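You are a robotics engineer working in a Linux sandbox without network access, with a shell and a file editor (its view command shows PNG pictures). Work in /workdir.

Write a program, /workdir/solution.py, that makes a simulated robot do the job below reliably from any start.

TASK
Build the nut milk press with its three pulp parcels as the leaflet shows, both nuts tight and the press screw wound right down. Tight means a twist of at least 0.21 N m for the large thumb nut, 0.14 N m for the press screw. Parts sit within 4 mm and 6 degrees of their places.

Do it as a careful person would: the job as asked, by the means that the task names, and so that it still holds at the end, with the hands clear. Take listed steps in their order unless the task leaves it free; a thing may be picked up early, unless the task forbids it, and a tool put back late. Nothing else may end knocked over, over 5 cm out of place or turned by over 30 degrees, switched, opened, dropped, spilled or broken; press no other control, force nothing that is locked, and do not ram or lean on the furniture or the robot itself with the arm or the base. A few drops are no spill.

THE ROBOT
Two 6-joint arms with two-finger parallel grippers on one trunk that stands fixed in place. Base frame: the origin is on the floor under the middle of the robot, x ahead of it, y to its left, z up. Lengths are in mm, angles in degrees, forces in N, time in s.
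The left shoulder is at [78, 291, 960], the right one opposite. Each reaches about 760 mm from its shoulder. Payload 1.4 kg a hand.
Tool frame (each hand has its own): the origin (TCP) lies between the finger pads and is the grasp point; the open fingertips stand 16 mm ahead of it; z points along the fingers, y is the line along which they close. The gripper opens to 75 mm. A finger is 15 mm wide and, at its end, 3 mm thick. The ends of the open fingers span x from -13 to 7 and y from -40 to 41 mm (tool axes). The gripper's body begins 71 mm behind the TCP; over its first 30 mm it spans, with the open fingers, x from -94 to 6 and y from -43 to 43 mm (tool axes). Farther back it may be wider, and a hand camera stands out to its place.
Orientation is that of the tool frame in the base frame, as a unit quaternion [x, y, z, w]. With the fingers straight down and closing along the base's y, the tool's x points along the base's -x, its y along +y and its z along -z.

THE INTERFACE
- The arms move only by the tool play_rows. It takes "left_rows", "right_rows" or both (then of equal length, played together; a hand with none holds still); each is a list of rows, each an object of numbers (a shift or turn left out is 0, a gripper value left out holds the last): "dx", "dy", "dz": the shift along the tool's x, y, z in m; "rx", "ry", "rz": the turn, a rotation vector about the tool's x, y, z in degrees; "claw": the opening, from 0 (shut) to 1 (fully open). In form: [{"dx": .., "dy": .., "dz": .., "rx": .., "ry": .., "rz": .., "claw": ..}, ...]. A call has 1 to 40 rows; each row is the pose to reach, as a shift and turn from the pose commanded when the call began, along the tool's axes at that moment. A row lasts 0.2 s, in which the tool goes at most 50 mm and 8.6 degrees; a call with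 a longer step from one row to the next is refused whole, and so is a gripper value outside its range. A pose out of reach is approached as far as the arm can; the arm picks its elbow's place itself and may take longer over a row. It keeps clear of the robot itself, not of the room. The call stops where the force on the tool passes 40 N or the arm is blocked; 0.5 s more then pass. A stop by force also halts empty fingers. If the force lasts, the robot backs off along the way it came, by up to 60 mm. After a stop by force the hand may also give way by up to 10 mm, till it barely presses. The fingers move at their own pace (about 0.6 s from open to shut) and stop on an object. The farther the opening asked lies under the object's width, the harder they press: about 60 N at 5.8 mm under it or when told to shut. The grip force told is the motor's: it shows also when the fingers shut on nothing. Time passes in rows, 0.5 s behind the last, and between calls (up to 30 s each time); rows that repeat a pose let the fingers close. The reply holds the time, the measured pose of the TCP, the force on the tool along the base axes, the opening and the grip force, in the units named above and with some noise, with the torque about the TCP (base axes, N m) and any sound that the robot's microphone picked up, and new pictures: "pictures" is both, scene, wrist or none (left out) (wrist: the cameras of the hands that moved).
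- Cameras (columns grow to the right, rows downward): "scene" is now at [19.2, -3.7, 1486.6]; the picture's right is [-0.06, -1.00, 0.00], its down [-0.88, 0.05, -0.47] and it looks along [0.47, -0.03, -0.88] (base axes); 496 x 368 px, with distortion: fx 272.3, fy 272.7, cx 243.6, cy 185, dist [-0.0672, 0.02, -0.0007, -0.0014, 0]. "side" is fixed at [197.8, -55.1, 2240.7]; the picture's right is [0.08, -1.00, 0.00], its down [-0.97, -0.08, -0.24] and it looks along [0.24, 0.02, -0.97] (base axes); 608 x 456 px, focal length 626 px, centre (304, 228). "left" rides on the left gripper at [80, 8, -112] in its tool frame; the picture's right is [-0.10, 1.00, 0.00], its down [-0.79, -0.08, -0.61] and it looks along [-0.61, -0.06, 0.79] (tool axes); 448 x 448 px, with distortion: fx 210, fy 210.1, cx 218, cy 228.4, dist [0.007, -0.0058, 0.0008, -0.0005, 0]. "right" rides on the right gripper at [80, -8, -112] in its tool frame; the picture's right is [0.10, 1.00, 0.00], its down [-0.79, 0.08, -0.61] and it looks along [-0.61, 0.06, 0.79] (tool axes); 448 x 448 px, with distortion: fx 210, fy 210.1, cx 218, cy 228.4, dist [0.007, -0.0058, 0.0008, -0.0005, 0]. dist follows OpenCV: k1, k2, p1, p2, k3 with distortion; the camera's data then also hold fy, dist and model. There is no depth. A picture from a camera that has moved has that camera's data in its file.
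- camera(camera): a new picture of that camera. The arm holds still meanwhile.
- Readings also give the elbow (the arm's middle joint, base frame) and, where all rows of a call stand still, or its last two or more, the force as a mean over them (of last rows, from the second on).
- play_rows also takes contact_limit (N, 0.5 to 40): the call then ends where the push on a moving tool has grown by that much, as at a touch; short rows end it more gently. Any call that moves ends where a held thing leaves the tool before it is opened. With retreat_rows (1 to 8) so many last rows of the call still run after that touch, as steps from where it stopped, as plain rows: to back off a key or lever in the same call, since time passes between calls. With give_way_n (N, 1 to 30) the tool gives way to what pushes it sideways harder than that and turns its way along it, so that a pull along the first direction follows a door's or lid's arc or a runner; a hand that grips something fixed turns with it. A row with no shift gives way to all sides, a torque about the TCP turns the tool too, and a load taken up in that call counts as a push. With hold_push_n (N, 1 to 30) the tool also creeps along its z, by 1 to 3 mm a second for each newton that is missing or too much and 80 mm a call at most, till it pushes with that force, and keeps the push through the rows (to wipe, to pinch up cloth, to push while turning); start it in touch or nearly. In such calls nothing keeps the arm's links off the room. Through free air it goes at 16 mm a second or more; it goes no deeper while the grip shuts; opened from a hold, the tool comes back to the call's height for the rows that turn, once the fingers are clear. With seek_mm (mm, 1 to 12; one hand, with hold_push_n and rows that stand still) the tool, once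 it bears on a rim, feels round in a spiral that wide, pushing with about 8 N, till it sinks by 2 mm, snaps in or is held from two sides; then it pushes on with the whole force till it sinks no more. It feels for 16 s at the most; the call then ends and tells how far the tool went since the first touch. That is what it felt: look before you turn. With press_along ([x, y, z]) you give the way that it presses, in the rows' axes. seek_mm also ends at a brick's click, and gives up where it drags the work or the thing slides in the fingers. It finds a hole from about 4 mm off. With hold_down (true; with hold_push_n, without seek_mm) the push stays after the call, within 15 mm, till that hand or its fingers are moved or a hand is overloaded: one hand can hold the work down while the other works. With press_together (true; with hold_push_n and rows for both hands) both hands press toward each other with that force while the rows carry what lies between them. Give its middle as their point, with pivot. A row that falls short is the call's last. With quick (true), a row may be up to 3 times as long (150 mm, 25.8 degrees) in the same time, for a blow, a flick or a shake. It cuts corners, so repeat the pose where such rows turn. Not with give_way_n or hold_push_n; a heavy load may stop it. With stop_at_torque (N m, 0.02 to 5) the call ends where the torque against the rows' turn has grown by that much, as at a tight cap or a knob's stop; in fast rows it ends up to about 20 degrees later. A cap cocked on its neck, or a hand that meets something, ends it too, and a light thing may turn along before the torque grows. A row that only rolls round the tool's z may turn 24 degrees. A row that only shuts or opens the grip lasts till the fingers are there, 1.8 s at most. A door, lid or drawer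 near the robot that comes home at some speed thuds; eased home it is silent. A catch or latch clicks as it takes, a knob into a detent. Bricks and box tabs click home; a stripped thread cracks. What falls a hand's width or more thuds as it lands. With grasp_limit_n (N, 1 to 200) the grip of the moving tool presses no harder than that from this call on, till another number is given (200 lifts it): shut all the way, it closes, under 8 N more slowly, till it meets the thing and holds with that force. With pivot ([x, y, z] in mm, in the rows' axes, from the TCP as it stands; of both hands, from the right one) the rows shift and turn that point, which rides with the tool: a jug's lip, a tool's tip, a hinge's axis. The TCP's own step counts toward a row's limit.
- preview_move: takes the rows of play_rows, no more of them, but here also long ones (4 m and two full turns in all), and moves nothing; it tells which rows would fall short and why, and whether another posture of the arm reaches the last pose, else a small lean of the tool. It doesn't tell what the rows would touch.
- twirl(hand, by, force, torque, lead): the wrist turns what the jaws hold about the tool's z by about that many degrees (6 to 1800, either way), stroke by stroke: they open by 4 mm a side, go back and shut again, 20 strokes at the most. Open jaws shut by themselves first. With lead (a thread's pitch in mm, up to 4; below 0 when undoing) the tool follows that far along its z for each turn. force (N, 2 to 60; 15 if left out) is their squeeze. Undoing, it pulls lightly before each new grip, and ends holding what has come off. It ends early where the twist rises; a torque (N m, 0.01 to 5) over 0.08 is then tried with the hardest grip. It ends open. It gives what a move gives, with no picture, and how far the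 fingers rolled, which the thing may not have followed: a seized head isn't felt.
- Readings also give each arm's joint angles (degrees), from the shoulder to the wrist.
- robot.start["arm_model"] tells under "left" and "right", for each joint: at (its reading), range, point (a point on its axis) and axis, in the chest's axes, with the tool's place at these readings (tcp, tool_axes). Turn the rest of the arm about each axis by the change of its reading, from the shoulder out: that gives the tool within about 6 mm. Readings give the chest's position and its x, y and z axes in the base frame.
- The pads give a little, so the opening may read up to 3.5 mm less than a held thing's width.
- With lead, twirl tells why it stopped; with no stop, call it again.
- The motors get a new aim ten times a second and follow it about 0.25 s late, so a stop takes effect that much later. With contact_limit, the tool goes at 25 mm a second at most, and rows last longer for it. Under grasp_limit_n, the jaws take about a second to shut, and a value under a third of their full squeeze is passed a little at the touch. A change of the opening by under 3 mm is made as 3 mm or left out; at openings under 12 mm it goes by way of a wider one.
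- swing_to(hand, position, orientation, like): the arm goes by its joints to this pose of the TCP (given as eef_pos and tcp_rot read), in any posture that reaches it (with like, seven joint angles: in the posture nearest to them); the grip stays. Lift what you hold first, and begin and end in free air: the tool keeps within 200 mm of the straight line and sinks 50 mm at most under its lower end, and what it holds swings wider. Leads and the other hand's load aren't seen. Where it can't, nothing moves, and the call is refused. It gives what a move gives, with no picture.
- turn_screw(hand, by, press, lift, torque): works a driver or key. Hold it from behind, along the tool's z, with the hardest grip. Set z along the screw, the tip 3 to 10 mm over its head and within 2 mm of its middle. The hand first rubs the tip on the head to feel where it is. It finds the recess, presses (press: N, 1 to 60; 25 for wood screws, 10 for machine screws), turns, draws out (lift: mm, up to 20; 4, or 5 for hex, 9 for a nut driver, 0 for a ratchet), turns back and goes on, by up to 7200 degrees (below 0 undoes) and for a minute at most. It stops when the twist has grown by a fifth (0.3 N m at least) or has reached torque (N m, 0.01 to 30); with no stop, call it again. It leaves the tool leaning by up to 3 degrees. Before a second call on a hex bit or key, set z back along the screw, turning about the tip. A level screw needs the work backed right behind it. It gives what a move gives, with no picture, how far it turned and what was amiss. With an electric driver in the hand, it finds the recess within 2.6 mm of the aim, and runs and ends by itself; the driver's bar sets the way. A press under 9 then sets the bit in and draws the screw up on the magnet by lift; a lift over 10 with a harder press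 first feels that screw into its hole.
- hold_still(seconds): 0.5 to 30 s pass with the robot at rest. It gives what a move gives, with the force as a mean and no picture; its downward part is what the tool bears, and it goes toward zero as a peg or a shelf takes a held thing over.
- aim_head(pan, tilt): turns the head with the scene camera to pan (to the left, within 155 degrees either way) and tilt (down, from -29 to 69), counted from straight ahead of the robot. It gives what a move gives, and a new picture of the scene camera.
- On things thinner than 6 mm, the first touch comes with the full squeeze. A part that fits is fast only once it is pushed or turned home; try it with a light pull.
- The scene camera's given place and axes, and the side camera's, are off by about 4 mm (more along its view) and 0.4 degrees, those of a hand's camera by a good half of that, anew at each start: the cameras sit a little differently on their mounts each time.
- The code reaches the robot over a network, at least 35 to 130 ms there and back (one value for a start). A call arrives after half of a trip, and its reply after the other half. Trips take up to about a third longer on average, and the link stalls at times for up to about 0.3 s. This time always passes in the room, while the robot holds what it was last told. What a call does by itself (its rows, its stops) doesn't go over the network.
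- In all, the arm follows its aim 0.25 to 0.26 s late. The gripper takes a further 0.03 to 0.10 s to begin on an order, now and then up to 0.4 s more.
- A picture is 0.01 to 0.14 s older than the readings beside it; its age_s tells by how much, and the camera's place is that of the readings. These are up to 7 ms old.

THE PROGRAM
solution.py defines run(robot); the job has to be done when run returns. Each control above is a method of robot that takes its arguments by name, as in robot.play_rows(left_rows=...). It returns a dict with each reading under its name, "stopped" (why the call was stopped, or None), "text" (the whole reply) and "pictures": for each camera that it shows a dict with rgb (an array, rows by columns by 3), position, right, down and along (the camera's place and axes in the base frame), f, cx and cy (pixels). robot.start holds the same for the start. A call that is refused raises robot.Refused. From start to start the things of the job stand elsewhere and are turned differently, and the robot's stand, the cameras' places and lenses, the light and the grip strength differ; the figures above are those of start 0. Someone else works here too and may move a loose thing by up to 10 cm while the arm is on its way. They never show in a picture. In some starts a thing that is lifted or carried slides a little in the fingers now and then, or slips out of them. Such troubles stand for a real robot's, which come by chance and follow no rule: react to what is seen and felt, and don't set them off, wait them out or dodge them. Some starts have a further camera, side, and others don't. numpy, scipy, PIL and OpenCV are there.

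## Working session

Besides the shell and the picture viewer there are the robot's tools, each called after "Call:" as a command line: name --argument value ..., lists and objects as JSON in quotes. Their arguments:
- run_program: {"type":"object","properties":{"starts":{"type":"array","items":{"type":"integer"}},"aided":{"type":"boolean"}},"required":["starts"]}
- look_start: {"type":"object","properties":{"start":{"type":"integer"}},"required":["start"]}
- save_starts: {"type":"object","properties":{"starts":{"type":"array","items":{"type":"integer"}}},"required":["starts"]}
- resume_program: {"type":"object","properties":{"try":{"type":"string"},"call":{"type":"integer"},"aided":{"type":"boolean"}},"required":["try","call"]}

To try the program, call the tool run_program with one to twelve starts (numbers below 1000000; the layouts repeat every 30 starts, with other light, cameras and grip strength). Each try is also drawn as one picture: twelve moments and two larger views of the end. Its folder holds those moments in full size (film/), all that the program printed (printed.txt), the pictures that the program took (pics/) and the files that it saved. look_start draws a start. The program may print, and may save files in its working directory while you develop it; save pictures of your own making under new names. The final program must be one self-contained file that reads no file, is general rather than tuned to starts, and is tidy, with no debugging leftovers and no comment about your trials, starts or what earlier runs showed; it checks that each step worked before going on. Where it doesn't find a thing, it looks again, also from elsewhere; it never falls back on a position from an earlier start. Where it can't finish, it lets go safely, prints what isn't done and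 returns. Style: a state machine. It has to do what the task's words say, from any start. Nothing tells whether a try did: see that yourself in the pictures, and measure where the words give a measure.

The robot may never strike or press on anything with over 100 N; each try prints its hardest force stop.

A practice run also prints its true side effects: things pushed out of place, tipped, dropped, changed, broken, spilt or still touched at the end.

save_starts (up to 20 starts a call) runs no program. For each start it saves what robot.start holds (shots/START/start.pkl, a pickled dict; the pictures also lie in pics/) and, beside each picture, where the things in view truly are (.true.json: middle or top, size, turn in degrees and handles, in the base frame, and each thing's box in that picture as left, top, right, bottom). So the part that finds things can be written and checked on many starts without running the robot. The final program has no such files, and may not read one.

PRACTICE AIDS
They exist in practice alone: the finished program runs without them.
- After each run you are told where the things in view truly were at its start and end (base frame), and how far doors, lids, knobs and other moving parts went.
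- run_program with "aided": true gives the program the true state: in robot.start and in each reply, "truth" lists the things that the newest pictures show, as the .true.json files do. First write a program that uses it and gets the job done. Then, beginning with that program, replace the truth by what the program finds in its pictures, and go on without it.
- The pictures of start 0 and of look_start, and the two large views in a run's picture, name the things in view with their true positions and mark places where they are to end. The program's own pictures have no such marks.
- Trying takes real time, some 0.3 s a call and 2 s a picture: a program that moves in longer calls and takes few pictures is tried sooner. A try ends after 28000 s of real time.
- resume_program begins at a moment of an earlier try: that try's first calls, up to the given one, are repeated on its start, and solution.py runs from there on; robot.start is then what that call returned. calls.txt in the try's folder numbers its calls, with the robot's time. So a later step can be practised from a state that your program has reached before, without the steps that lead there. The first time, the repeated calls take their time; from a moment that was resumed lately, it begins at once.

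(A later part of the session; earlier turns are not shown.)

```bash
cd /workdir; cat src/e_world.py
```

```text
# ------------------------------------------------------------------ what is known of the scene

LYING = np.array([1.0, 1.0, 0.02, 0.01, 0.01, 1.0])        # how a thing on the table may be off, per mm or degree
LOOSE = np.array([3.0, 3, 3, 4, 4, 3])                     # how one that lies anyhow may be off


class Thing:
    """A part. T is its pose in the room, or in the tool's frame while an arm holds it."""

    def __init__(self, kind, T, slots):
        self.kind, self.T, self.slots = kind, T, slots
        self.arm = None
        self.lost = False              # it is not where it was last seen
        self.fallen = False            # it may have come to lie in any way
        self.fitted = False            # it has its place on the press
        self.quality = None            # how well its edges matched in the newest picture; None if not in view

    @property
    def shape(self):
        return self.arm and SHAPES.get('held ' + self.kind) or SHAPES[self.kind]

    @property
    def place(self):
        return self.arm.pose @ self.T if self.arm else self.T

    @property
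    def askew(self):
        """It is loose, but doesn't stand level on the table."""
        off = max(tilt_of(self.T) / max(2, 360 / self.shape.size[0]), (self.T[2, 3] - TABLE) / 3.5)
        return not (self.arm or self.fitted) and off > (2 if self.kind == 'parcel' else 1)


class World:
    """One Kalman filter over the poses of all things and the errors of the arms, fed with edges in pictures."""
    POINTS_PER_THING = 40

    def __init__(self):
        self.things, self.table = [], None
        self.near_edge, self.wall, self.leaflet = None, 720.0, []
        self.cov = np.zeros((0, 0))

    def allot(self, sigmas):
        n = len(self.cov)
        self.cov = np.pad(self.cov, (0, len(sigmas)))
        slots = slice(n, n + len(sigmas))
        self.forget(slots, sigmas)
        return slots

    def forget(self, slots, sigmas):
        self.cov[slots] = self.cov[:, slots] = 0
        self.cov[slots, slots] = np.diag(np.square(sigmas))

    def add(self, kind, T, doubt):
        thing = Thing(kind, T, self.allot(np.ones(6)))
        self.things.append(thing)
        self.put(thing, T, LYING * doubt)
        return thing

    def put(self, thing, T, sigmas, arm=None):
        thing.T, thing.arm, thing.lost = T, arm, False
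        self.forget(thing.slots, np.multiply(sigmas, [1, 1, 1, 1, 1, 1 if thing.shape.period else 1e-3]))

    def doubt(self, things, sigmas, frame=None):
        """Allows for a shift and turn that these things have made together, in this frame or in that of the first."""
        spread = np.zeros((len(self.cov), 6))
        for thing in things:
            link = inv(thing.T) @ (things[0].T if frame is None else frame)
            for k in range(6):
                spread[thing.slots, k] = untwist(link @ twist(np.eye(6)[k] * 0.01) @ inv(link)) * 100 * sigmas[k]
        self.cov += spread @ spread.T

    def of_kind(self, kind):
        return [thing for thing in self.things if thing.kind == kind]

    @property
    def known(self):
        return [thing for thing in self.things if not thing.lost]

    def missing(self, kind):
        return LOOKS[kind].count - sum(thing.kind == kind for thing in self.known)

    @property
    def base(self):
        return self.of_kind('base')[0]

    @property
    def press(self):
        return [self.base] + [thing for thing in self.things if thing.fitted]

    def leaflet_pieces(self):
        """The corners of the space in which the leaflet stands."""
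        return [np.vstack([np.c_[outline, np.full(len(outline), TABLE + z)] for z in (0, 330)]) for outline in self.leaflet]

    def search(self, view, head=False, doubted=()):
        """Looks in a picture for the things that are lost or not yet found, and near their places for the doubted ones."""
        for thing in doubted:
            thing.lost = True
        if not any(map(self.missing, LOOKS)):
            return
        chart = Chart(view, self.table)
        if not chart.usable:
            return
        if self.table is None:
            self.table, self.leaflet = chart.table()
            top = Chart.GRID[self.table.ravel()]
            self.near_edge, self.wall = top[:, 0].min(), top[:, 1].max() + 4
        for oblong in (True, False):
            blockers, found = [(thing.shape, thing.place) for thing in self.known], []
            taken = [piece for shape, T in blockers for piece in shape.pieces(T)]
            for kind, look in LOOKS.items():
                former = [thing.T for thing in self.of_kind(kind) if thing.lost and not thing.fitted]
                for score, T in chart.candidates(kind, self.table, taken, former) if self.missing(kind) and bool(look.width) == oblong else ():
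                    yaws = {'base': (0, 90, 180, 270), 'pan': (0, 180), 'screw': (0, 15, 30, 45)}.get(kind, (0,)) if score > 0.35 else ()
                    sigmas = LYING * [5, 5, 0.5, 1, 1, 3] * (1.8 if kind == 'base' else 1)
                    near = max(12, look.length / 4)
                    found += [(score * quality ** 2, any(gap(U, old)[0] < near for old in former), kind, U) for quality, _, U in
                              (settle([view], SHAPES[kind], T @ flat(0, 0, 0, yaw), sigmas, blockers) for yaw in yaws)]
            for merit, _, kind, T in sorted(found, key=lambda each: -each[0] * (1 + 0.7 * each[1])):
                lost = [thing for thing in self.of_kind(kind) if thing.lost and (thing not in doubted or gap(thing.T, T)[0] < 130)]
                if merit > (0.3 if kind == 'collar' else 0.25) and (lost or len(self.of_kind(kind)) < LOOKS[kind].count) and self.vacant(kind, T):
                    self.found(kind, T, lost, 9 if head else 5)

    def trim_table(self):
        """The floor may look like the table: keeps to where the things show that there is table."""
        self.near_edge = max(self.near_edge, min(thing.shape.footprint(thing.T)[:, 0].min() for thing in self.things) - 28)
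        self.table &= (Chart.GRID[:, 0] >= self.near_edge).reshape(Chart.CELLS)

    def best_fit(self, view, thing, starts, sigmas):
        """Fits a thing afresh from each of these poses; gives the quality, closeness and pose of the closest fit."""
        blockers = [(other.shape, other.place) for other in self.known if other is not thing]
        return max((settle([view], thing.shape, T, sigmas, blockers) for T in starts), key=lambda fit: fit[1])

    def found(self, kind, T, lost, slack):
        """Enters a find. One that is within slack of where a lost thing was only confirms that."""
        thing = min(lost, key=lambda thing: gap(thing.T, T)[0]) if lost else self.add(kind, T, 1)
        turn = wrap(yaw_of(T) - yaw_of(thing.T), thing.shape.period) if thing.shape.period else 0
        if not lost or gap(thing.T, T)[0] > slack or abs(turn) > slack * 0.7:
            self.move(thing, flat(*T[:2, 3], TABLE, yaw_of(thing.T) + turn), slack * 0.45)
        thing.lost = thing.fitted = False

    def move(self, thing, T, doubt):
        """Sets a thing anew on the table; the base takes the fitted parts along."""
        group, motion = self.press if thing.kind == 'base' else [thing], T @ inv(thing.T)
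        for each in group:
            self.put(each, motion @ each.T, LYING * 0.4)
        self.doubt(group, LYING * [doubt, doubt, 1, 1, 1, doubt / 2 * bool(thing.shape.period)])

    def vacant(self, kind, T):
        outline = SHAPES[kind].footprint(T)
        return all(cv2.intersectConvexConvex(outline, thing.shape.footprint(thing.T))[0] < 0.15 * cv2.contourArea(outline)
                   for thing in self.known if not (thing.arm or thing.fitted) and {kind, thing.kind} != {'screw', 'holder'})

    def correct(self, change, arm):
        for thing in self.things:
            thing.T = thing.T @ twist(change[thing.slots])
        for each in arm.both:
            each.errors += change[each.slots]

    def edges(self, view, arm, things):
        places = {thing: view.T @ inv(arm.mount) @ thing.T if thing.arm is arm else thing.place for thing in self.known}
        blockers = [(thing.shape, T) for thing, T in places.items()]
        found = {}
        for thing in things:
            edges = Edges(view, thing.shape, places[thing], blockers)
            if len(edges) >= np.clip(thing.shape.size[0] / 6 * min(1, edges.scale), 8, 30) and thing.shape.size[0] * edges.scale > 9:
                found[thing] = edges
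        return found

    def observe(self, view, arm, q):
        """Fits all things in a picture that the arm's camera took at the joint angles q."""
        for thing in self.things:
            thing.quality = None
            if not thing.arm:
                self.cov[thing.slots, thing.slots] += np.diag(np.square(LYING * [0.1, 0.1, 1, 1, 1, 0.04]))
        arm.age_errors(q)
        camera = np.zeros((6, len(self.cov)))
        camera[:, arm.slots] = arm.camera_derivatives(q)
        things = [thing for thing in self.known if thing.arm in (None, arm)]
        total = np.zeros(len(self.cov))

        def step(change):
            self.correct(change, arm)
            total[:] += change
            view.T = arm.true_pose(q) @ arm.mount

        def rows(thing, edges):
            uv, by_camera, by_thing = edges.linearise(inv(arm.mount if thing.arm else view.T) @ thing.T)
            moves = (by_camera * (not thing.arm)) @ camera
            moves[:, thing.slots] = by_thing
            return uv, moves

        step(total * 0)
        seen = self.edges(view, arm, things)
        standing = [(edges, thing.T) for thing, edges in seen.items() if not thing.arm]
        if standing:
            spread = camera @ self.cov @ camera.T
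            turn = locate(view, standing, spread + np.diag([1, 1, 1, 0.02, 0.02, 0.02]))
            if turn @ np.linalg.solve(spread, turn) > 25:
                arm.doubt()
            step(self.cov @ camera.T @ np.linalg.solve(camera @ self.cov @ camera.T, turn))
        for spread in (2.2, None, 2, 1.4, 1.1, 0.9, 0.8, 0.8):
            if spread in (2.2, None, 1.4):
                seen = self.edges(view, arm, things)
            if spread is None:
                for thing, edges in seen.items():
                    uv, moves = rows(thing, edges)
                    own, shift = self.cov[thing.slots, thing.slots], np.zeros(len(total))
                    if thing.arm or not thing.fitted:
                        shift[thing.slots] = best_shift(view, uv, edges.normals, moves[:, thing.slots], own * 0.6)
                        step(shift)
                continue
            info, pull = np.zeros_like(self.cov), np.zeros(len(total))
            for thing, edges in seen.items():
                uv, moves = rows(thing, edges)
                offsets, trust = edges.match(uv, spread)
                thing.quality = trust.mean()
                noise = (0.55 / edges.scale) ** 2 + (0.3 * edges.scale) ** 2 + (0.4 * spread) ** 2
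                share = min(1, self.POINTS_PER_THING * np.sqrt(thing.shape.size[0] / 100) / len(edges))
                weights = trust * share * np.clip((thing.quality - 0.45) / 0.17, 0, 1) / noise
                used = np.r_[arm.slots, thing.slots]
                info[np.ix_(used, used)] += moves[:, used].T @ (moves[:, used] * weights[:, None])
                pull += moves.T @ (weights * offsets)
            after = np.linalg.solve(np.eye(len(total)) + self.cov @ info, self.cov)
            step(after @ (pull + info @ total) - total)
        self.cov = (after + after.T) / 2
```

```bash
cd /workdir; cat src/h_skills.py
```

```text
# ------------------------------------------------------------------ looking, picking and placing

HOVER = 40.0
SURVEY = [(230, -8, 985, 0, 0), (440, -30, 1030, 22, 0), (260, -40, 985, 0, 20),
          (440, 0, 1030, 22, -15), (230, 35, 985, 0, -20), (440, 32, 1030, 22, 15)]


def note(*words):
    print(*words, flush=True)


def about(arm, T, roll):
    """The upright pose at T's place that is turned clockwise by roll from the arm's heading."""
    return flat(*T[:3, 3], bearing(T[:3, 3] - arm.root) - roll)


def upright(thing):
    """The level pose that is nearest to a thing's, at the height where it is gripped."""
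    hold = PARTS[thing.kind].holds[0]
    point = flat(0, hold.y, (hold.low + hold.high) / 2)
    return flat(*(thing.T @ point)[:3, 3], yaw_of(thing.T)) @ inv(point)


class Hands:
    """What the two arms can do with the things in the world."""

    def __init__(self, robot):
        self.robot, self.world = robot, World()
        self.left, self.right = self.arms = [Arm(robot, self.world, name) for name in ('left', 'right')]
        self.left.both = self.right.both = self.arms
        self.drag = 10.0               # the force that it takes to slide the base
        self.errand = None             # the arm that was last sent somewhere, and the pose it was sent to

    def go(self, arm, goal, opening):
        """Takes an arm round the things on the table to the joint angles goal."""
        if arm.adrift:
            self.back_off(arm)
        if arm.adrift or within_limits(arm.q, 5):
            with suppress(self.robot.Refused):
                arm.jump(arm.q)
        width = max(arm.opening, opening or 0)
        corners = route(arm, Obstacles(self.world), goal, width)
        if not corners:
            self.back_off(arm, width)
            corners = route(arm, Obstacles(self.world), goal, width)
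        if not corners:
            raise Trouble(f'no way for the {arm.name} arm')
        arm.follow(arm.pace(corners), opening, free=True)

    def park(self, arm):
        rest = inverse(arm.root, arm.station(230, 75, 1030, 10))
        if np.abs(arm.q - rest).max() > 6:
            self.go(arm, rest, 75)

    def travel(self, arm, T, opening=None):
        self.errand, goal = (arm, T), arm.solve(T)
        if goal is None:
            raise Trouble(f'out of the {arm.name} arm\'s reach')
        self.park(self.right if arm is self.left else self.left)
        self.go(arm, goal, opening)

    def back_off(self, arm, width=0):
        """Takes the hand up until it is clear, drawing it in where the arm is too short for that."""
        obstacles = Obstacles(self.world)
        for _ in range(10):
            if obstacles.allow(arm, arm.q, max(arm.opening, width), ROOMY, arm.held):
                break
            try:
                goals = arm.line(arm.reachable(raised(arm.pose, 24)), 0.3)
            except Trouble:
                goals = arm.pace([arm.q, np.clip(arm.q - (0, 3, 0, 0, 0, 0), JOINT_LOW + 2, JOINT_HIGH - 2)], 0.3)
            arm.follow(goals)

    def head_view(self, pan=12):
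        for arm in self.arms:
            self.park(arm)
        return View(self.robot.aim_head(pan=pan, tilt=55)['pictures']['scene'])

    def overview(self, pan=12, also=()):
        """Checks with the head's camera where the loose things lie, and looks for those that are missing."""
        view = self.head_view(pan)
        unsure = [thing for thing in self.world.known if not (thing.fitted or thing.askew or thing.kind in ('base', 'holder'))] + list(also)
        self.world.search(view, True, unsure)
        for thing in unsure:
            thing.lost &= not self.world.vacant(thing.kind, thing.T)

    def scan(self, arm, turn=0):
        """Looks over the arm's side of the table; this also calibrates the arm."""
        views, obstacles = [], Obstacles(self.world)
        for reach, heading, height, tilt, roll in SURVEY:
            q = inverse(arm.root, arm.station(reach, heading + turn, height, tilt, roll))
            if obstacles.allow(arm, q, 75, ROOMY):
                self.travel(arm, arm.true_pose(q), 75)
                views.append(arm.view())
        if not arm.calibrated:
            arm.find_mount(views)
        for view in views:
            self.world.search(arm.take_in(view))

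    def look_over(self, spot, turn):
        """Takes pictures of a spot from two sides."""
        arm, obstacles, views = min(self.arms, key=lambda arm: np.linalg.norm(spot - arm.root)), Obstacles(self.world), []
        for roll in (turn - 45, turn + 45):
            poses = (tool(spot, bearing(spot - arm.root), tilt, roll) @ flat(0, 0, -back) for back in (130, 180, 240, 300) for tilt in (10, 25, 40, 0, 55))
            T = next((T for T in poses if (q := arm.solve(T, 2)) is not None and obstacles.allow(arm, q, 75, ROOMY)), None)
            if T is not None:
                self.travel(arm, T, 75)
                views.append(arm.look())
        return views

    def spots_to_search(self, thing):
        """Where a lost thing was last, and then where the head's camera shows something like it."""
        yield thing.T[:3, 3]
        chart = Chart(self.head_view(), self.world.table)
        for _, T in chart.strangers(thing.kind, 0, self.world.table, self.world)[:3] if chart.usable else ():
            yield T[:3, 3]

    def locate(self, thing, turn, least):
        """Looks for a part that may lie anyhow. It stays lost unless a fit has at least this merit."""
        thing.lost, merit, T = True, least, None
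        for spot in self.spots_to_search(thing):
            found = find_fallen(self.world, self.look_over(spot, turn), thing, spot)
            merit, T = max([(merit, T)] + found, key=lambda fit: fit[0])
            trace('   sought', thing.kind, 'call', self.robot.calls, spot, *[x for m, U in sorted(found, key=lambda fit: -fit[0])[:1] for x in (m, U[:3, 3], tilt_of(U))])
            if merit > 0.25:
                break
        if T is not None and not (thing.fitted and gap(T, thing.T)[0] < 8):
            thing.fitted = False
            self.world.put(thing, T, LOOSE / 2)
            if not thing.askew:
                self.world.move(thing, levelled(T, flat(0, 0, TABLE)), 2)

    def confirm(self, arm, thing):
        """Makes sure from close by that the thing is where it is believed to be, unless another one hides it."""
        self.world.doubt([thing], LYING * [1.5, 1.5, 1, 1, 1, 1.0 * bool(thing.shape.period)])
        view = arm.look()
        before, quality = thing.T, thing.quality
        self.world.search(view, doubted=[] if thing.askew else [thing])
        trace('   confirm', thing.kind, quality, thing.lost, gap(before, thing.T)[0])
        if thing.lost and (quality is None or quality > 0.57):
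            thing.lost = False
        if thing.lost or gap(before, thing.T)[0] > 15:
            raise Trouble(f'the {thing.kind} has been moved')
        if thing.T is not before:
            arm.look()

    def widest(self, arm, thing, grasp, T):
        """The widest opening, up to the grasp's own, at which the fingers are clear of the other things at the pose T."""
        obstacles, least = Obstacles(self.world, [thing]), grasp.hold.width + 10
        return next((width for width in np.arange(grasp.opening, least, -3) if obstacles.allow(arm, arm.q, width, T=T)), least)

    def pick(self, arm, thing, grasp, start):
        """Takes a thing up from the table."""
        self.world.put(thing, start, LOOSE / 2 if thing.askew else LYING * 1.5)
        self.travel(arm, raised(start @ grasp.T, HOVER), grasp.opening)
        thing.fallen = True
        self.confirm(arm, thing)
        self.take(arm, thing, grasp, thing.T @ grasp.T)
        thing.fallen = False

    def take(self, arm, thing, grasp, target):
        """Goes down from above to the pose target, grips the thing and lifts it."""
        above, opening = raised(target, grasp.hold.high - grasp.hold.low + 6), self.widest(arm, thing, grasp, target)
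        arm.follow(arm.line(above), opening, free=True)
        arm.trim(above, 2.5)
        arm.follow(arm.line(target, 0.15))
        arm.trim(target, 1.5)
        trace('   at grasp', untwist(inv(target) @ arm.pose))
        if arm.pose[2, 3] - target[2, 3] > grasp.hold.high - grasp.hold.low - 2:
            raise Trouble(f'the fingers do not get down beside the {thing.kind}')
        arm.relax()
        arm.grip(0, grasp_limit_n=PARTS[thing.kind].squeeze)
        trace('   closed', arm.opening, arm.squeeze)
        if abs(arm.opening - grasp.hold.width + 1) > 5:
            arm.grip(opening)
            raise Trouble(f'the jaws missed the {thing.kind}')
        T = inv(arm.pose) @ thing.T
        T = twist(np.r_[0, 0, 0, -untwist(T @ grasp.T)[3:] * (1, 0, bool(thing.shape.period))]) @ T
        T[1, 3] -= apply(T, np.array([grasp.hold.x, grasp.hold.y, (grasp.hold.low + grasp.hold.high) / 2]))[1]
        self.world.put(thing, T, [1.0, 1.0, 0.8, 1, 1, 1], arm)
        arm.held, arm.grasp = thing, grasp
        arm.follow(arm.line(arm.reachable(raised(arm.pose, HOVER))))
        if thing.fitted:
            thing.fitted = False
            self.back_off(arm)
        self.inspect(arm)
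        trace('   lifted', thing.quality, untwist(inv(T) @ thing.T), 'z', thing.place[2, 3] - TABLE)

    def inspect(self, arm, shift=0.0):
        """Takes a picture at rest. The held thing may have slid in the fingers, and the press by about shift on the table."""
        arm.relax()
        view, held, base = arm.view(), arm.held, self.world.base
        if held:
            self.world.doubt([held], (0.5, 0.1, 0.5, 0.15, 0.6, 0.15), np.eye(4))
        for doubt in (shift, 6, 15):
            self.world.doubt(self.world.press, LYING * [doubt, doubt, 1, 1, 1, doubt / 4])
            arm.take_in(view)
            if not shift or (base.quality or 0) > 0.7:
                break
        if shift and (base.quality or 0) < 0.55:
            raise Trouble('the base is not where it was')
        if held:
            self.follow_slide(arm, view)
        return view

    def follow_slide(self, arm, view):
        """Fits the held thing afresh, slid or turned in the fingers, and takes that pose if it is clearly closer."""
        thing = arm.held
        kept = self.world.best_fit(view, thing, [thing.place], np.full(6, 0.3))
        slides = [(0, 0, 0), (0, 7, 0), (5, 7, 0), (-5, 7, 0), (0, -5, 0), (0, 0, 10), (0, 0, -10)]
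        slides += [(0, 0, side * turn) for side in (-1, 1) for turn in (20, 28, 36, 44) if kept[0] < 0.55]
        starts = [arm.pose @ pose(rot('y', turn), (x, 0, z + 8)) @ flat(0, 0, -8) @ thing.T for x, z, turn in slides]
        _, closeness, T = fit = self.world.best_fit(view, thing, starts, (2.5, 2.5, 2.5, 2, 2, 1))
        trace('     held', *kept[:2], *fit[:2], untwist(inv(arm.pose) @ fit[2] @ inv(thing.T)))
        sunk = T[2, 3] < kept[2][2, 3] - 2
        if closeness > kept[1] + (0.07 if sunk else 0.13):
            self.world.put(thing, inv(arm.pose) @ T, (1.5, 1.5, 1.5, 1.5, 1.5, 1), arm)
            arm.take_in(view)

    def release(self, arm, rise, ground):
        """Lets the held thing go onto the level surface that passes through the pose ground."""
        thing, grasp = arm.held, arm.grasp
        opening = self.widest(arm, thing, grasp, arm.pose)
        self.world.put(thing, levelled(thing.place, ground), np.full(6, 1.2))
        arm.held = None
        arm.relax()
        arm.grip(opening)
        arm.follow(arm.line(arm.reachable(raised(arm.pose, 12)), 0.2))
        arm.follow(arm.line(arm.reachable(raised(arm.pose, rise - 12))), grasp.opening)

    def put(self, arm, target):
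        """Sets the held thing down on the table: level if the arm can manage that, else with the hand as for gripping it."""
        thing = arm.held

        def over(height):
            poses = [arm.reachable(raised(target @ inv(thing.T), z)) for z in (height, 0, HOVER)]
            if all(arm.solve(T) is not None for T in poses):
                return poses[0]
            T = raised(target @ arm.grasp.T, height)
            sag = height + target[2, 3] - apply(T @ thing.T, thing.shape.corners)[:, 2].min()
            return arm.reachable(raised(T, max(sag, 0) * (height > 0)))

        self.travel(arm, over(HOVER))
        self.inspect(arm)
        arm.follow(arm.line(over(6)), free=True)
        arm.follow(arm.line(over(-6), 0.15))
        trace('   put', untwist(inv(target) @ thing.place))
        self.release(arm, HOVER, target)
        arm.look()
        self.world.put(thing, levelled(thing.T, target), LYING * 1.5)

    def motions(self, arm):
        """How the held thing's origin and heading change with one degree of each joint."""
        _, points, axes = chain(arm.root, arm.q)
        return np.vstack([np.radians(np.cross(axes, arm.held.place[:3, 3] - points)).T, axes[:, 2]])

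    def align(self, arm, target, tolerance):
        """Trims the wrist until lowering the shoulder alone would land the held thing on the target; tells what is left."""
        oblong = arm.held.shape.period >= 180
        joints = [1, 3, 4, 5] if oblong else [1, 3, 4]
        for _ in range(8):
            place, J, change = arm.held.place, self.motions(arm), np.zeros(6)
            miss = np.r_[target[:3, 3] - place[:3, 3], wrap(yaw_of(target) - yaw_of(place))]
            change[joints] = np.linalg.solve(J[:len(joints), joints], miss[:len(joints)])
            change[1] = 0
            wrist = J @ change
            left = np.hypot(*wrist[:2]) + abs(np.radians(wrist[3])) * arm.held.shape.size[0] / 2 * oblong
            if left < tolerance:
                break
            arm.pulse(change)
        trace('     align', left)
        return left

    def land(self, arm, target, tolerance, depth, draw):
        """Lowers the held thing through the pose target() and on by depth, drawing it in half way; tells how deep it got."""
        thing = arm.held
        arm.follow(arm.line(raised(target() @ inv(thing.T), 5), 0.25), free=True)
        for _ in range(2):
            self.inspect(arm, 0.5)
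            trace('   hover', thing.quality, self.world.base.quality, untwist(inv(target()) @ thing.place))
            if self.align(arm, target(), tolerance) > 3:
                return -np.inf
        J, height = self.motions(arm), thing.place[2, 3] - target()[2, 3]
        down, inward = np.eye(6)[1] / -J[2, 1], np.eye(6)[3] / np.hypot(*J[:2, 3])
        path = [(share * (height + depth / 2), 0) for share in (0.15, 0.4, 0.7, 1)]
        path += [(height + depth / 2, share * draw) for share in (0.3, 0.7, 1, 1) if draw]
        path += [(height + share * depth, draw) for share in (0.75, 1)]
        arm.follow([arm.q + down * sunk + inward * drawn for sunk, drawn in path])
        trace('   lowered', untwist(inv(target()) @ thing.place))
        self.inspect(arm, 0.5)
        half = thing.shape.corners.max(0) * (1, 1, 0)
        heights = apply(inv(target()) @ thing.place, np.clip(thing.shape.corners, -half, half))[:, 2]
        trace('   seen', thing.quality, untwist(inv(target()) @ thing.place), 'proud', heights.max())
        return -heights.max()

    def thread(self, arm, seat, lip, room, tolerance, draw):
        """Gets the held thing past an edge lip above the pose seat(), with room to sink in; aims a little aside when it catches."""
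        for attempt in range(9):
            aside = rot('z', 137 * attempt)[:, 0] * 0.45 * np.sqrt(max(0, attempt - 1)) + (0, 0, lip)
            if self.land(arm, lambda: shifted(seat(), aside), tolerance, min(room, 8) + 3.5, draw) > min(0.4 * room, 3) or room < 2:
                return
        raise Trouble(f'the {arm.held.kind} does not go in')

    def roll_of(self, arm, thing):
        """How far the hand that is round a threaded part is turned clockwise from the arm's heading."""
        return wrap(bearing(thing.T[:3, 3] - arm.root) - yaw_of(arm.pose @ inv(GRASPS[thing.kind][0].T)))

    def turn(self, arm, thing, end, sink=0.0, speed=1.0, **options):
        """Rolls the hand round a threaded part's axis up to the angle end; tells whether a rising twist stopped it."""
        start = self.roll_of(arm, thing)
        poses = [about(arm, raised(thing.T, -sink * share), start + (end - start) * share) @ GRASPS[thing.kind][0].T
                 for share in np.linspace(0, 1, int(abs(end - start) / 10) + 2)]
        goals = [arm.solve(arm.reachable(T)) for T in poses]
        if any(q is None for q in goals):
            raise Trouble(f'the {arm.name} arm can\'t turn the {thing.kind} there')
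        try:
            arm.follow(arm.pace([arm.q] + goals, speed), **options)
        except Trouble:
            if 'torque' not in (arm.reply['stopped'] or ''):
                raise
        trace('     turned', start, self.roll_of(arm, thing), bool(arm.reply['stopped']), 'lag', arm.aim - arm.q, arm.reply['left_force'], arm.reply['left_wrist_torque'], arm.opening, arm.squeeze)
        return bool(arm.reply['stopped'])

    def pull(self, steps, tolerated):
        """Takes the base by a post and draws it on, planning anew as it goes, for as long as that post serves."""
        arm, base, post = self.left, self.world.base, steps[0][0]
        style = choose_post_grip(self.world, arm, post, first_leg(steps))

        def grip():
            return post_grip(arm, post_at(base.T, post), *style)

        def standoff(T):
            back, obstacles = -rot('z', bearing(T[:3, 2]))[:, 0], Obstacles(self.world)
            poses = [shifted(T, back * far + (0, 0, up)) for far, up in ((50, 10), (50, 22), (35, 40), (25, 60), (0, 115))]
            poses = [U for U in poses if arm.solve(U, 1) is not None] or poses[-1:]
            return next((U for U in poses[:-1] if obstacles.allow(arm, arm.solve(U), 56, ROOMY)), poses[-1])

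        self.travel(arm, standoff(grip()), 56)
        self.world.doubt(self.world.press, LYING * [2, 2, 1, 1, 1, 1])
        arm.look()
        if (base.quality or 0) < 0.4:
            raise Trouble('the base is not where it was')
        arm.follow(arm.line(shifted(grip(), grip()[:3, 2] * (4, 4, 0)), 0.3), free=True)
        arm.relax()
        arm.grip(0, grasp_limit_n=45)
        trace('   post', post, *style, base.quality, arm.opening)
        for _ in range(20 * (8 < arm.opening < 18)):
            shifts = [post_at(T, post) - post_at(base.T, post) for T in first_leg(steps)]
            if not self.tug(post, [shift for shift in shifts if abs(shift) < 56][-1:] or shifts[:1], style):
                break
            site = Site(self.world, arm)
            steps = site.clear_part(site.plan(post), tolerated)
            if not steps or steps[0][0] != post:
                break
        arm.grip(56)
        arm.follow(arm.line(standoff(arm.pose)))
        self.overview(also=[] if (base.quality or 0) > 0.5 else [base])

    def tug(self, post, shifts, style):
        """Draws the held post a short way, leaning into the base's friction; tells whether the grip is still good."""
        arm, base, shift = self.left, self.world.base, shifts[0]
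        start, way = planar(arm.pose)[0], shift / abs(shift)
        goals = [arm.solve(post_grip(arm, start + shift * share, *style)) for share in (0, 0.1, 0.3, 0.5, 0.7, 0.9, 1, 1)]
        if any(q is None for q in goals) or not Obstacles(self.world, self.world.press).allow(arm, goals[-1], 14):
            return False
        force = np.array([way.real, way.imag, 0]) * self.drag
        arm.send([aim + arm.push(force, q) for aim, q in zip(arm.lead(goals)[0], goals)])
        tipped = arm.pose[2, 3] - TABLE - style[0]
        arm.relax(rows=2)
        arm.relax()
        before = post_at(base.T, post)
        guess = dragged(base.T, POSTS[post], planar(arm.pose)[0] - start)[-1]
        self.world.move(base, guess, 5)
        arm.look()
        moved, slip = (post_at(base.T, post) - before) / way, post_at(base.T, post) - planar(arm.pose)[0]
        trace('     tug', self.drag, np.round(shift), np.round(moved), 'up', tipped, 'slip', np.round(slip), base.quality, untwist(inv(guess) @ base.T)[[0, 1, 5]], base.T[:2, 3], yaw_of(base.T))
        self.drag = np.clip(self.drag + np.clip(0.12 * (abs(shift) - moved.real), -3, 3), 2, 16)
        outward = (slip * np.exp(-1j * np.radians(bearing(arm.pose[:2, 2])))).real
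        return tipped < 12 and outward < 7 and abs(slip) < 16 and (base.quality or 0) > 0.4

    def draw_in(self, thing, arm, hook, shift):
        """Lays the shut fingers behind a far part and draws it along the table."""
        local = inv(thing.T) @ hook
        self.back_off(arm)
        arm.grip(0, grasp_limit_n=20)
        self.travel(arm, raised(hook, 30))
        self.confirm(arm, thing)
        hook = arm.reachable(thing.T @ local)
        arm.follow(arm.line(hook, 0.2))
        trace('   hooked', thing.T[:2, 3], yaw_of(thing.T), arm.pose[:3, 3] - hook[:3, 3], arm.q)
        goals = [arm.q] * 2 + arm.line(shifted(hook, shift), 0.2)
        force = shift / np.linalg.norm(shift) * 2 - (0, 0, 3.5)
        arm.send([aim + arm.push(force, q) for aim, q in zip(arm.lead(goals)[0], goals)])
        trace('   drawn', shift, arm.pose[:3, 3] - hook[:3, 3])
        arm.relax()
        arm.follow(arm.line(arm.reachable(raised(arm.pose, 35))))
        self.overview()
        trace('   now at', thing.lost, thing.T[:2, 3], yaw_of(thing.T))
```

```bash
cd /workdir; cat src/j_job.py
```

```text
# ------------------------------------------------------------------ the job

def leaning(kind, angle):
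    """Tips a part about its lower edge on the side of negative y; about the opposite edge for an angle below zero."""
    edge = flat(0, -np.sign(angle) * SHAPES[kind].corners[:, 1].max())
    return edge @ pose(rot('x', angle), 0) @ inv(edge)


class Step:
    """A step of the leaflet: the part, its seat on the base, and the edges (height, tolerance) it has to pass."""

    def __init__(self, kind, x, y, z, edges, clear=0.0, lean=0.0, beyond=0.0, draw=0.0, thread=0.0, torque=0.0):
        self.kind, self.seat = kind, flat(x, y, z)
        self.clear = clear                         # it is first brought so much farther from the plinth
        self.lean, self.beyond = lean, beyond      # it goes in near edge first, aimed so far beyond its seat,
        self.draw = draw                           # and is drawn so far toward the robot, up against its guide
        self.thread, self.torque = thread, torque  # it is wound down by so much, and tightened till the wrist reads this twist
        self.edges = [(height - z, tolerance) for height, tolerance in edges]
        self.rise = self.edges[0][0] + 18
        self.thing, self.fits, self.heights = None, 0, []

    def seats(self, arm, base):
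        """The poses in which the part may be let go."""
        if self.thread:
            return [about(arm, base @ self.seat, -STROKE / 2)]
        away = np.sign(base[0, 1])
        T = base @ self.seat @ flat(0, away * self.beyond) @ leaning(self.kind, away * self.lean)
        return [T] if self.kind == 'pan' else turns(self.kind, T)

    def suits(self, grasp):
        """A threaded part is held upright, and the pan so that the camera sees past it."""
        blind = self.kind == 'pan' and (grasp.T @ camera_mount(1))[1, 3] > 20
        return grasp.hold.final and not blind and not (self.thread and grasp.tilt)


STROKE = 180.0
OVER_POSTS = [(STUD_Z, 1.2), (SHOULDER_Z, 0.4)]
ON_STUDS = [(STUD_Z, 0.4)]
GUIDED = ('cup', 'sieve', 'pan')        # these may get caught on the rim or pins round their seat
PLAIN = ('parcel', 'block')             # these show too few edges for a lean to be seen


def leaflet():
    return [Step('cup', 0, RING_Y, 14, [(19.4, 0.6)], clear=16, lean=7, beyond=4.5, draw=8),
            Step('sieve', 0, RING_Y, 38, [(50, 0.5)], clear=8),
            Step('pan', 0, POST_Y, 68, [(74, 0.6)], lean=4, beyond=4, draw=7),
            Step('short rack', 0, POST_Y, 72, [(77, 0.6)], lean=10, beyond=3, draw=5),
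            Step('parcel', 0, POST_Y, 82, [(83, 0.6)], lean=10, beyond=2.8),
            Step('rack', 0, POST_Y, 98, OVER_POSTS),
            Step('parcel', 0, POST_Y, 106, [(107, 0.6)]),
            Step('rack', 0, POST_Y, 122, OVER_POSTS),
            Step('parcel', 0, POST_Y, 130, [(131, 0.6)]),
            Step('board', 0, POST_Y, 146, OVER_POSTS),
            Step('block', 0, POST_Y, 157.5, [(162, 0.5)]),
            Step('bar', 0, POST_Y, 178, ON_STUDS),
            Step('collar', -POST_X, POST_Y, 192, ON_STUDS),
            Step('collar', POST_X, POST_Y, 192, ON_STUDS),
            Step('nut', -POST_X, POST_Y, 200, ON_STUDS, thread=9, torque=0.55),
            Step('nut', POST_X, POST_Y, 200, ON_STUDS, thread=9, torque=0.55),
            Step('screw', 0, POST_Y, 173.5, [(192, 0.4)], thread=14, torque=0.48)]


class Job(Hands):
    """The state machine: each state is a method that returns the next one."""

    def __init__(self, robot):
        super().__init__(robot)
        self.steps, self.done = leaflet(), 0
        self.tries = self.troubles = self.moves = self.pulls = 0
        self.aimed_at = self.haul = None

    @property
    def step(self):
        return self.steps[self.done]

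    def seat(self):
        """Where the held part is to go, by the newest sight of the base."""
        return self.world.base.T @ self.aimed_at

    def run(self, state):
        while state:
            trace(state)
            try:
                state = state()
            except (Trouble, self.robot.Refused) as trouble:
                note('Trouble:', trouble)
                self.troubles += 1
                state = self.recover
            self.tries += 1
            if state and (self.troubles > 7 or self.tries > 80):
                state = self.give_up

    def wake(self):
        for arm in self.arms:
            arm.jump(inverse(arm.root, arm.station(230, arm.q[0] * arm.side, 1030, 10)))
        return self.survey

    def survey(self):
        self.overview()
        self.scan(self.right, 14)
        self.scan(self.left)
        self.world.trim_table()
        return self.search

    def loose(self, kind):
        return [thing for thing in self.world.known if thing.kind == kind and not thing.fitted]

    def final_grasps(self, step, base, obstacles):
        """The grasps with which the left arm can set the step's part on the base, as {grasp: (cost, seat)}."""
        return options(self.left, obstacles, filter(step.suits, GRASPS[step.kind]), step.seats(self.left, base), step.rise - step.thread, snug=True)

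    def shift(self, thing, wanted, kept=()):
        """Moves a part to a free spot, or at least draws it nearer."""
        if thing.kind in RESTS and tilt_of(thing.place) > 45:
            move = choose_righting(self.world, self.arms, thing)
        else:
            move = choose_move(self.world, self.arms, thing, wanted, kept)
        if move:
            cost, arm, grasp, start, end = move
            trace('   shift', thing.kind, arm.name, cost, 'tilt', grasp.tilt, grasp.hold.x, grasp.hold.y, thing.place[:2, 3], yaw_of(thing.place), end[:2, 3], yaw_of(end))
            if not thing.arm:
                self.pick(arm, thing, grasp, start)
            self.put(arm, end)
        return bool(move)

    def later_grasps(self, kind, base):
        """The grasps that will serve for such a part when its turn comes."""
        empty = Obstacles(self.world, self.world.things, [(self.world.base.shape, base)])
        return self.final_grasps([step for step in self.steps if step.kind == kind][-1], base, empty)

    def set_aside(self, things, sweep, base):
        """Moves one of these things off the outlines of the sweep."""
        for thing in sorted(things, key=lambda thing: -np.linalg.norm(thing.T[:3, 3] - self.left.root)):
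            if thing.kind not in ('screw', 'holder') and self.shift(thing, self.later_grasps(thing.kind, base), sweep):
                return True
        return False

    def draw_nearer(self, thing):
        """Drags a part that no hand can take, or first clears the way for that."""
        if takeable(self.arms, Obstacles(self.world, [thing]), thing.kind, thing.T):
            return False
        drag = choose_drag(self.world, self.arms, thing)
        if drag:
            arm, hook, shift, poses, blocking = drag
            if not self.set_aside(blocking, [thing.shape.footprint(T) for T in poses], self.world.base.T):
                self.draw_in(thing, arm, hook, shift)
        return bool(drag)

    def place_base(self):
        site, base = Site(self.world, self.left), self.world.base
        if not self.haul or any(thing.kind == 'holder' for thing in site.in_the_way(self.haul)):
            self.haul = site.plan(toll=3 * max(0, self.pulls - 4))
        steps = self.haul
        trace('   base', base.T[:2, 3], yaw_of(base.T), site.reach, np.abs([post_at(base.T, post) - site.root for post in (0, 1)]))
        if not steps:
            return self.fetch
        things = list(site.in_the_way(steps))
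        trace('   plan', ''.join(str(post) for post, _ in steps), steps[-1][1][:2, 3], yaw_of(steps[-1][1]), [thing.kind for thing in things])
        margin = Shape().box(0, 244, 200, 0, 1)
        if not (self.set_aside(things, [margin.footprint(T) for _, T in steps], steps[-1][1]) or any(map(self.draw_nearer, things))):
            tolerated = next(things[:n] for n in range(len(things) + 1) if site.clear_part(steps, things[:n]))
            self.haul, self.pulls = None, self.pulls + 1
            self.pull(site.clear_part(steps, tolerated), tolerated)
        return self.place_base

    def choose_grasp(self, things, lean=0):
        """The grasps that serve for the step, and the cheapest way to take one of these things: cost, thing, grasp, pose."""
        step, arm = self.step, self.left
        finals = self.final_grasps(step, self.world.base.T, Obstacles(self.world, [thing for thing in things if thing.fitted]))
        if not finals:
            raise Trouble(f'no grasp for setting the {step.kind} in')
        plans = []
        for thing in things:
            starts = turns(step.kind, upright(thing) @ leaning(step.kind, lean))
            plans += [(cost + finals[grasp][0] - grasp.cost, thing, grasp, start) for grasp, (cost, start) in
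                      options(arm, Obstacles(self.world, [thing]), finals, starts, HOVER, thing.fitted).items()]
        plan = min(plans, key=lambda plan: plan[0], default=None)
        if plan:
            self.aimed_at = inv(self.world.base.T) @ finals[plan[2]][1]
        return finals, plan

    def fetch(self):
        """Gets the next part into the left hand."""
        step, things = self.step, self.loose(self.step.kind)
        if step.thing and step.thing.fitted:
            return self.wind if step.thread else self.revisit
        if not things:
            return self.search
        finals, plan = self.choose_grasp(things)
        best = min(cost for cost, _ in finals.values())
        trace('   fetch', step.kind, 'best', best, 'plan', plan and plan[0])
        if not plan or plan[0] > best + 20 + 20 * self.moves:
            self.moves += 1
            things.sort(key=lambda thing: np.linalg.norm(thing.T[:3, 3] - self.left.root))
            if any(self.shift(thing, finals) for thing in things):
                return self.fetch
        if not plan:
            if any(map(self.draw_nearer, things)):
                return self.fetch
            raise Trouble(f'no way to take the {step.kind}')
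        trace('   take', 'tilt', plan[2].tilt, plan[2].hold.x, plan[2].hold.y, plan[3][:2, 3], yaw_of(plan[3]))
        self.pick(self.left, *plan[1:])
        return self.fit

    def revisit(self, anyway=False):
        """Has another look at a part that was left on the press, and takes it up again unless it sits after all."""
        thing, arm = self.step.thing, self.left
        plan = next(filter(None, (self.choose_grasp([thing], lean)[1] for lean in (0, 4, -4, 7, -7, 10, -10))), None)
        if not plan:
            self.travel(arm, raised(about(arm, self.world.base.T @ self.step.seat, 25 * (self.troubles % 3 - 1)) @ tool((0, 0, 0), 0, 15), 110), 75)
            if self.sits(3.8):
                return self.advance
            raise Trouble(f'no way to take the {thing.kind} off the press')
        grasp, start = plan[2:]
        thing.T = thing.T @ flat(0, 0, 0, yaw_of(start) - yaw_of(thing.T))
        hold = inv(upright(thing)) @ start @ grasp.T
        self.travel(arm, raised(start @ grasp.T, HOVER), grasp.opening)
        if self.sits(3.5) and not anyway:
            return self.advance
        self.take(arm, thing, grasp, upright(thing) @ hold)
        return self.fit

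    def step_back(self):
        """The part underneath may be why this one doesn't fit: sets this one aside, and that one in afresh."""
        self.shift(self.left.held, {})
        self.done -= 1
        return self.revisit(anyway=True)

    def fit(self):
        """Sets the held part on the press."""
        step, arm, thing = self.step, self.left, self.left.held
        step.fits += 1
        if step.fits == 3 and self.done and self.steps[self.done - 1].draw:
            return self.step_back
        self.travel(arm, arm.reachable(shifted(self.seat() @ inv(thing.T), self.world.base.T[:3, :3] @ (0, -step.clear, step.rise))))
        self.inspect(arm, 4)
        for lip, tolerance in step.edges:
            self.thread(arm, self.seat, lip, lip - step.thread, tolerance, step.draw)
        if lip - step.thread > 8:
            arm.follow(arm.line(raised(self.seat() @ inv(thing.T), -5), 0.2))
            self.inspect(arm, 0.5)
            trace('   down', untwist(inv(self.seat()) @ thing.place))
        step.thing, thing.fitted = thing, True
        if step.thread:
            self.centre(thing.place[2, 3] - 1)
            arm.held, step.heights = None, []
            self.let_go()
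            return self.wind
        self.release(arm, HOVER, self.world.base.T @ step.seat)
        return self.check

    def sits(self, slack=3.2):
        """Whether the step's part lies in its place. It is fitted to a new picture lying flat, and also tipped and raised."""
        thing, view = self.step.thing, self.inspect(self.left, 1)
        seat, (length, _, tall) = raised(self.world.base.T @ self.step.seat, 0.5), thing.shape.size
        tips, lying = thing.kind in GUIDED, levelled(thing.T, seat)
        fit = self.world.best_fit(view, thing, [lying, pose(lying[:3, :3], seat[:3, 3])], (3, 3, 0.05, 0.02, 0.02, 3))
        trace('   lies', *fit[:2], (inv(seat) @ fit[2])[:2, 3], 'let go', (inv(seat) @ thing.T)[:3, 3])
        if thing.kind not in PLAIN:
            leans = [(0, 0)] + [(side * 8, 0) for side in (-1, 1) if tips] + [(0, side * min(8, 450 / length)) for side in (-1, 1)]
            starts = [lying @ flat(0, 0, tall + rise) @ twist(np.array([0, 0, 0, *lean, 0.0])) @ flat(0, 0, -tall)
                      for lean in leans for rise in (0, 5)]
            free = self.world.best_fit(view, thing, starts + [thing.T] * tips, (3, 3, 3, 4 if tips else 0.05, 4, 3))
            sunk = free[2][2, 3] < seat[2, 3] - 1.5
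            if free[1] > fit[1] + (0.2 if sunk else 0.05 if tips else 0.1):
                fit = free
            trace('   free', *free[:2], (inv(seat) @ free[2])[:3, 3], tilt_of(free[2]), fit is free)
        let_go, found = inv(seat) @ thing.T, inv(seat) @ fit[2]
        self.adopt(fit)
        turn = wrap(yaw_of(found), thing.shape.period) if thing.shape.period >= 180 else 0
        aside = min(np.hypot(*found[:2, 3]), np.hypot(*(3 * found + let_go)[:2, 3]) / 4)
        if aside > slack + 0.6 * (thing.kind == 'block') or abs(found[2, 3]) > 3 or abs(turn) > 4 or tips and tilt_of(found) > max(2.6, 180 / length):
            return False
        self.world.put(thing, levelled(thing.T, seat), (1, 1, 0.5, 0.2, 0.2, 1))
        return True

    def adopt(self, fit):
        """Takes a fit for the pose of the step's part. After a poor one the part counts as lost."""
        quality, _, T = fit
        if quality < 0.55:
            self.step.thing.lost, self.step.thing.fallen = True, self.troubles > 0
            raise Trouble(f'the {self.step.kind} is not seen on the press')
        self.world.put(self.step.thing, T, (1, 1, 0.7, 0.3, 0.3, 1))

    def height(self):
        """Sees how far above its seat the threaded part is."""
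        thing, view = self.step.thing, self.inspect(self.left, 1)
        seat = self.world.base.T @ self.step.seat
        starts = [flat(*seat[:2, 3], thing.T[2, 3] + rise, yaw) for rise in (-4, 0, 4) for yaw in range(0, int(thing.shape.period) or 1, 15)]
        fit = self.world.best_fit(view, thing, starts, (0.8, 0.8, 3, 0.8, 0.8, 8))
        trace('   lies', *fit[:2], (inv(seat) @ fit[2])[:3, 3])
        self.adopt(fit)
        self.centre(thing.T[2, 3])
        return thing.T[2, 3] - seat[2, 3]

    def centre(self, height):
        """Takes the threaded part to be upright on its axis, at this height."""
        thing = self.step.thing
        self.world.put(thing, flat(*(self.world.base.T @ self.step.seat)[:2, 3], height, yaw_of(thing.place)), (0.5, 0.5, 1.5, 1, 1, 3))

    def regrip(self, roll, squeeze):
        """Takes the threaded part with the hand turned by roll; tells how far above its seat it is."""
        arm, thing = self.left, self.step.thing
        grasp = GRASPS[thing.kind][0]
        if gap(arm.pose, thing.T @ grasp.T)[0] < 12:
            self.turn(arm, thing, roll, free=True)
        else:
            self.travel(arm, arm.reachable(raised(about(arm, thing.T, roll) @ grasp.T, 24)), grasp.opening + 4)
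            self.inspect(arm, 4)
            arm.follow(arm.line(about(arm, thing.T, roll) @ grasp.T, 0.15), free=True)
        height = self.height()
        arm.trim(about(arm, thing.T, roll) @ grasp.T, 1.5)
        arm.relax()
        arm.grip(0, grasp_limit_n=squeeze)
        if abs(arm.opening - grasp.hold.width - 1) > 6:
            raise Trouble(f'the jaws missed the {thing.kind}')
        return height

    def let_go(self):
        self.left.relax()
        self.left.grip(GRASPS[self.step.kind][0].opening + 4)

    def twist_felt(self):
        return self.left.reply['left_wrist_torque'][2]

    def wind(self):
        """Gives the threaded part half a turn with a light grip."""
        heights = self.step.heights
        heights.append(self.regrip(-STROKE / 2, 15))
        binds = self.turn(self.left, self.step.thing, STROKE / 2, 1.5, stop_at_torque=0.15) or self.twist_felt() > 0.27
        stalled = len(heights) > 4 and heights[-1] > heights[-5] - 0.8
        self.let_go()
        if heights[-1] < 3.5:
            return self.tighten if binds or stalled else self.wind
        return self.unwind if stalled else self.wind

    def unwind(self):
        """Turns a part back that has made no headway, so that its thread may catch afresh."""
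        self.regrip(STROKE / 2, 30)
        self.turn(self.left, self.step.thing, -STROKE / 2, -1)
        self.let_go()
        self.step.heights = []
        return self.wind

    def tighten(self):
        """Turns on in short steps with a hard grip till the wrist feels the twist."""
        step, arm = self.step, self.left
        self.regrip(-60, 60)
        for end in range(-54, 80, 6):
            self.turn(arm, step.thing, end, 0.0, 0.4)
            if self.twist_felt() > step.torque:
                self.let_go()
                arm.follow(arm.line(arm.reachable(raised(arm.pose, 30))))
                return self.check
        self.let_go()
        return self.tighten

    def check(self):
        """Goes on if the part that was let go sits in its place; else it is fetched again."""
        if not (self.height() < 4.5 if self.step.thread else self.sits()):
            raise Trouble(f'the {self.step.kind} does not sit')
        return self.advance

    def advance(self):
        note(f'Step {self.done + 1} done: {self.step.kind}')
        self.done += 1
        self.tries = self.troubles = self.moves = 0
        self.left.shunned, self.right.shunned = [], []
        return self.fetch if self.done < len(self.steps) else self.finish

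    def finish(self):
        self.back_off(self.left)
        for arm in self.arms:
            self.park(arm)
        note('The press is built.')

    def search(self):
        """Looks for what is missing, with the head and then with the hands' cameras from further places."""
        looks = [lambda: self.overview(), lambda: self.overview(-18), lambda: self.overview(40), lambda: self.scan(self.left, -16),
                 lambda: self.scan(self.right), lambda: self.scan(self.left, 16), lambda: self.scan(self.right, 32)]
        for look in looks:
            if any(self.world.missing(kind) for kind in LOOKS if kind != 'holder'):
                look()
        trace('   missing', [kind for kind in LOOKS if self.world.missing(kind)])
        if self.world.missing('holder') and not self.world.missing('screw'):
            self.world.add('holder', self.world.of_kind('screw')[0].T, 1)
        for thing in self.world.things:
            thing.lost &= not thing.fitted
            thing.fallen = thing.lost and thing.kind in PARTS
            if thing.fallen and self.troubles < 3:
                raise Trouble(f'the {thing.kind} does not lie on the table')
        if self.world.missing('base') or not (self.loose(self.step.kind) or self.step.thing and self.step.thing.fitted):
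            raise Trouble(f'the {"base" if self.world.missing("base") else self.step.kind} is nowhere to be seen')
        return self.fetch if self.done else self.place_base

    def write_off(self, arm):
        """Notes that the held thing has fallen: onto its seat if it was over that, else to somewhere on the table."""
        thing, place, seat = arm.held, arm.held.place, self.world.base.T @ self.step.seat
        arm.held, thing.fitted = None, thing.kind == self.step.kind and np.linalg.norm(place[:2, 3] - seat[:2, 3]) < 25
        self.world.put(thing, flat(*place[:2, 3], seat[2, 3] if thing.fitted else TABLE, yaw_of(place)), LYING)
        thing.lost = thing.fallen = not thing.fitted
        if thing.fitted:
            self.step.thing = thing

    def clear_hands(self):
        """Takes the hands clear and sets down what they still hold."""
        for arm in self.arms:
            arm.relax(rows=2)
            if arm.held and abs(arm.opening - arm.grasp.hold.width + 1) > 5:
                self.write_off(arm)
            if not arm.held and arm.squeeze > 3:
                arm.grip(arm.opening + 16)
            self.back_off(arm)
            if arm.held:
                arm.held.fitted = False
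                if not self.shift(arm.held, {}):
                    raise Trouble(f'no place to set the {arm.held.kind} down')

    def recover(self):
        if self.errand:
            self.errand[0].shunned.append(self.errand[1])
        self.haul = self.errand = None
        unsure = [base for base in self.world.of_kind('base') if (base.quality or 1) < 0.55]
        self.clear_hands()
        if self.done == len(self.steps):
            return self.finish
        if any(thing.fallen for thing in self.world.things):
            return self.salvage
        self.overview(also=unsure)
        return self.search if all(arm.calibrated for arm in self.arms) else self.survey

    def salvage(self):
        """Finds out how a fallen part lies, and moves it unless it stands level on the table."""
        thing = next(thing for thing in self.world.things if thing.fallen)
        thing.fallen = False
        self.locate(thing, 20 * (self.troubles % 3 - 1), 0.15 if self.troubles < 2 else 0.1)
        if not thing.lost and thing.askew:
            thing.fallen = self.shift(thing, self.later_grasps(thing.kind, self.world.base.T))
        self.errand = None
        return self.recover

    def give_up(self):
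        with suppress(Trouble, self.robot.Refused):
            self.clear_hands()
            for arm in self.arms:
                self.park(arm)
        note('Not done:', ', '.join(step.kind for step in self.steps[self.done:]) or 'taking the hands back')
```

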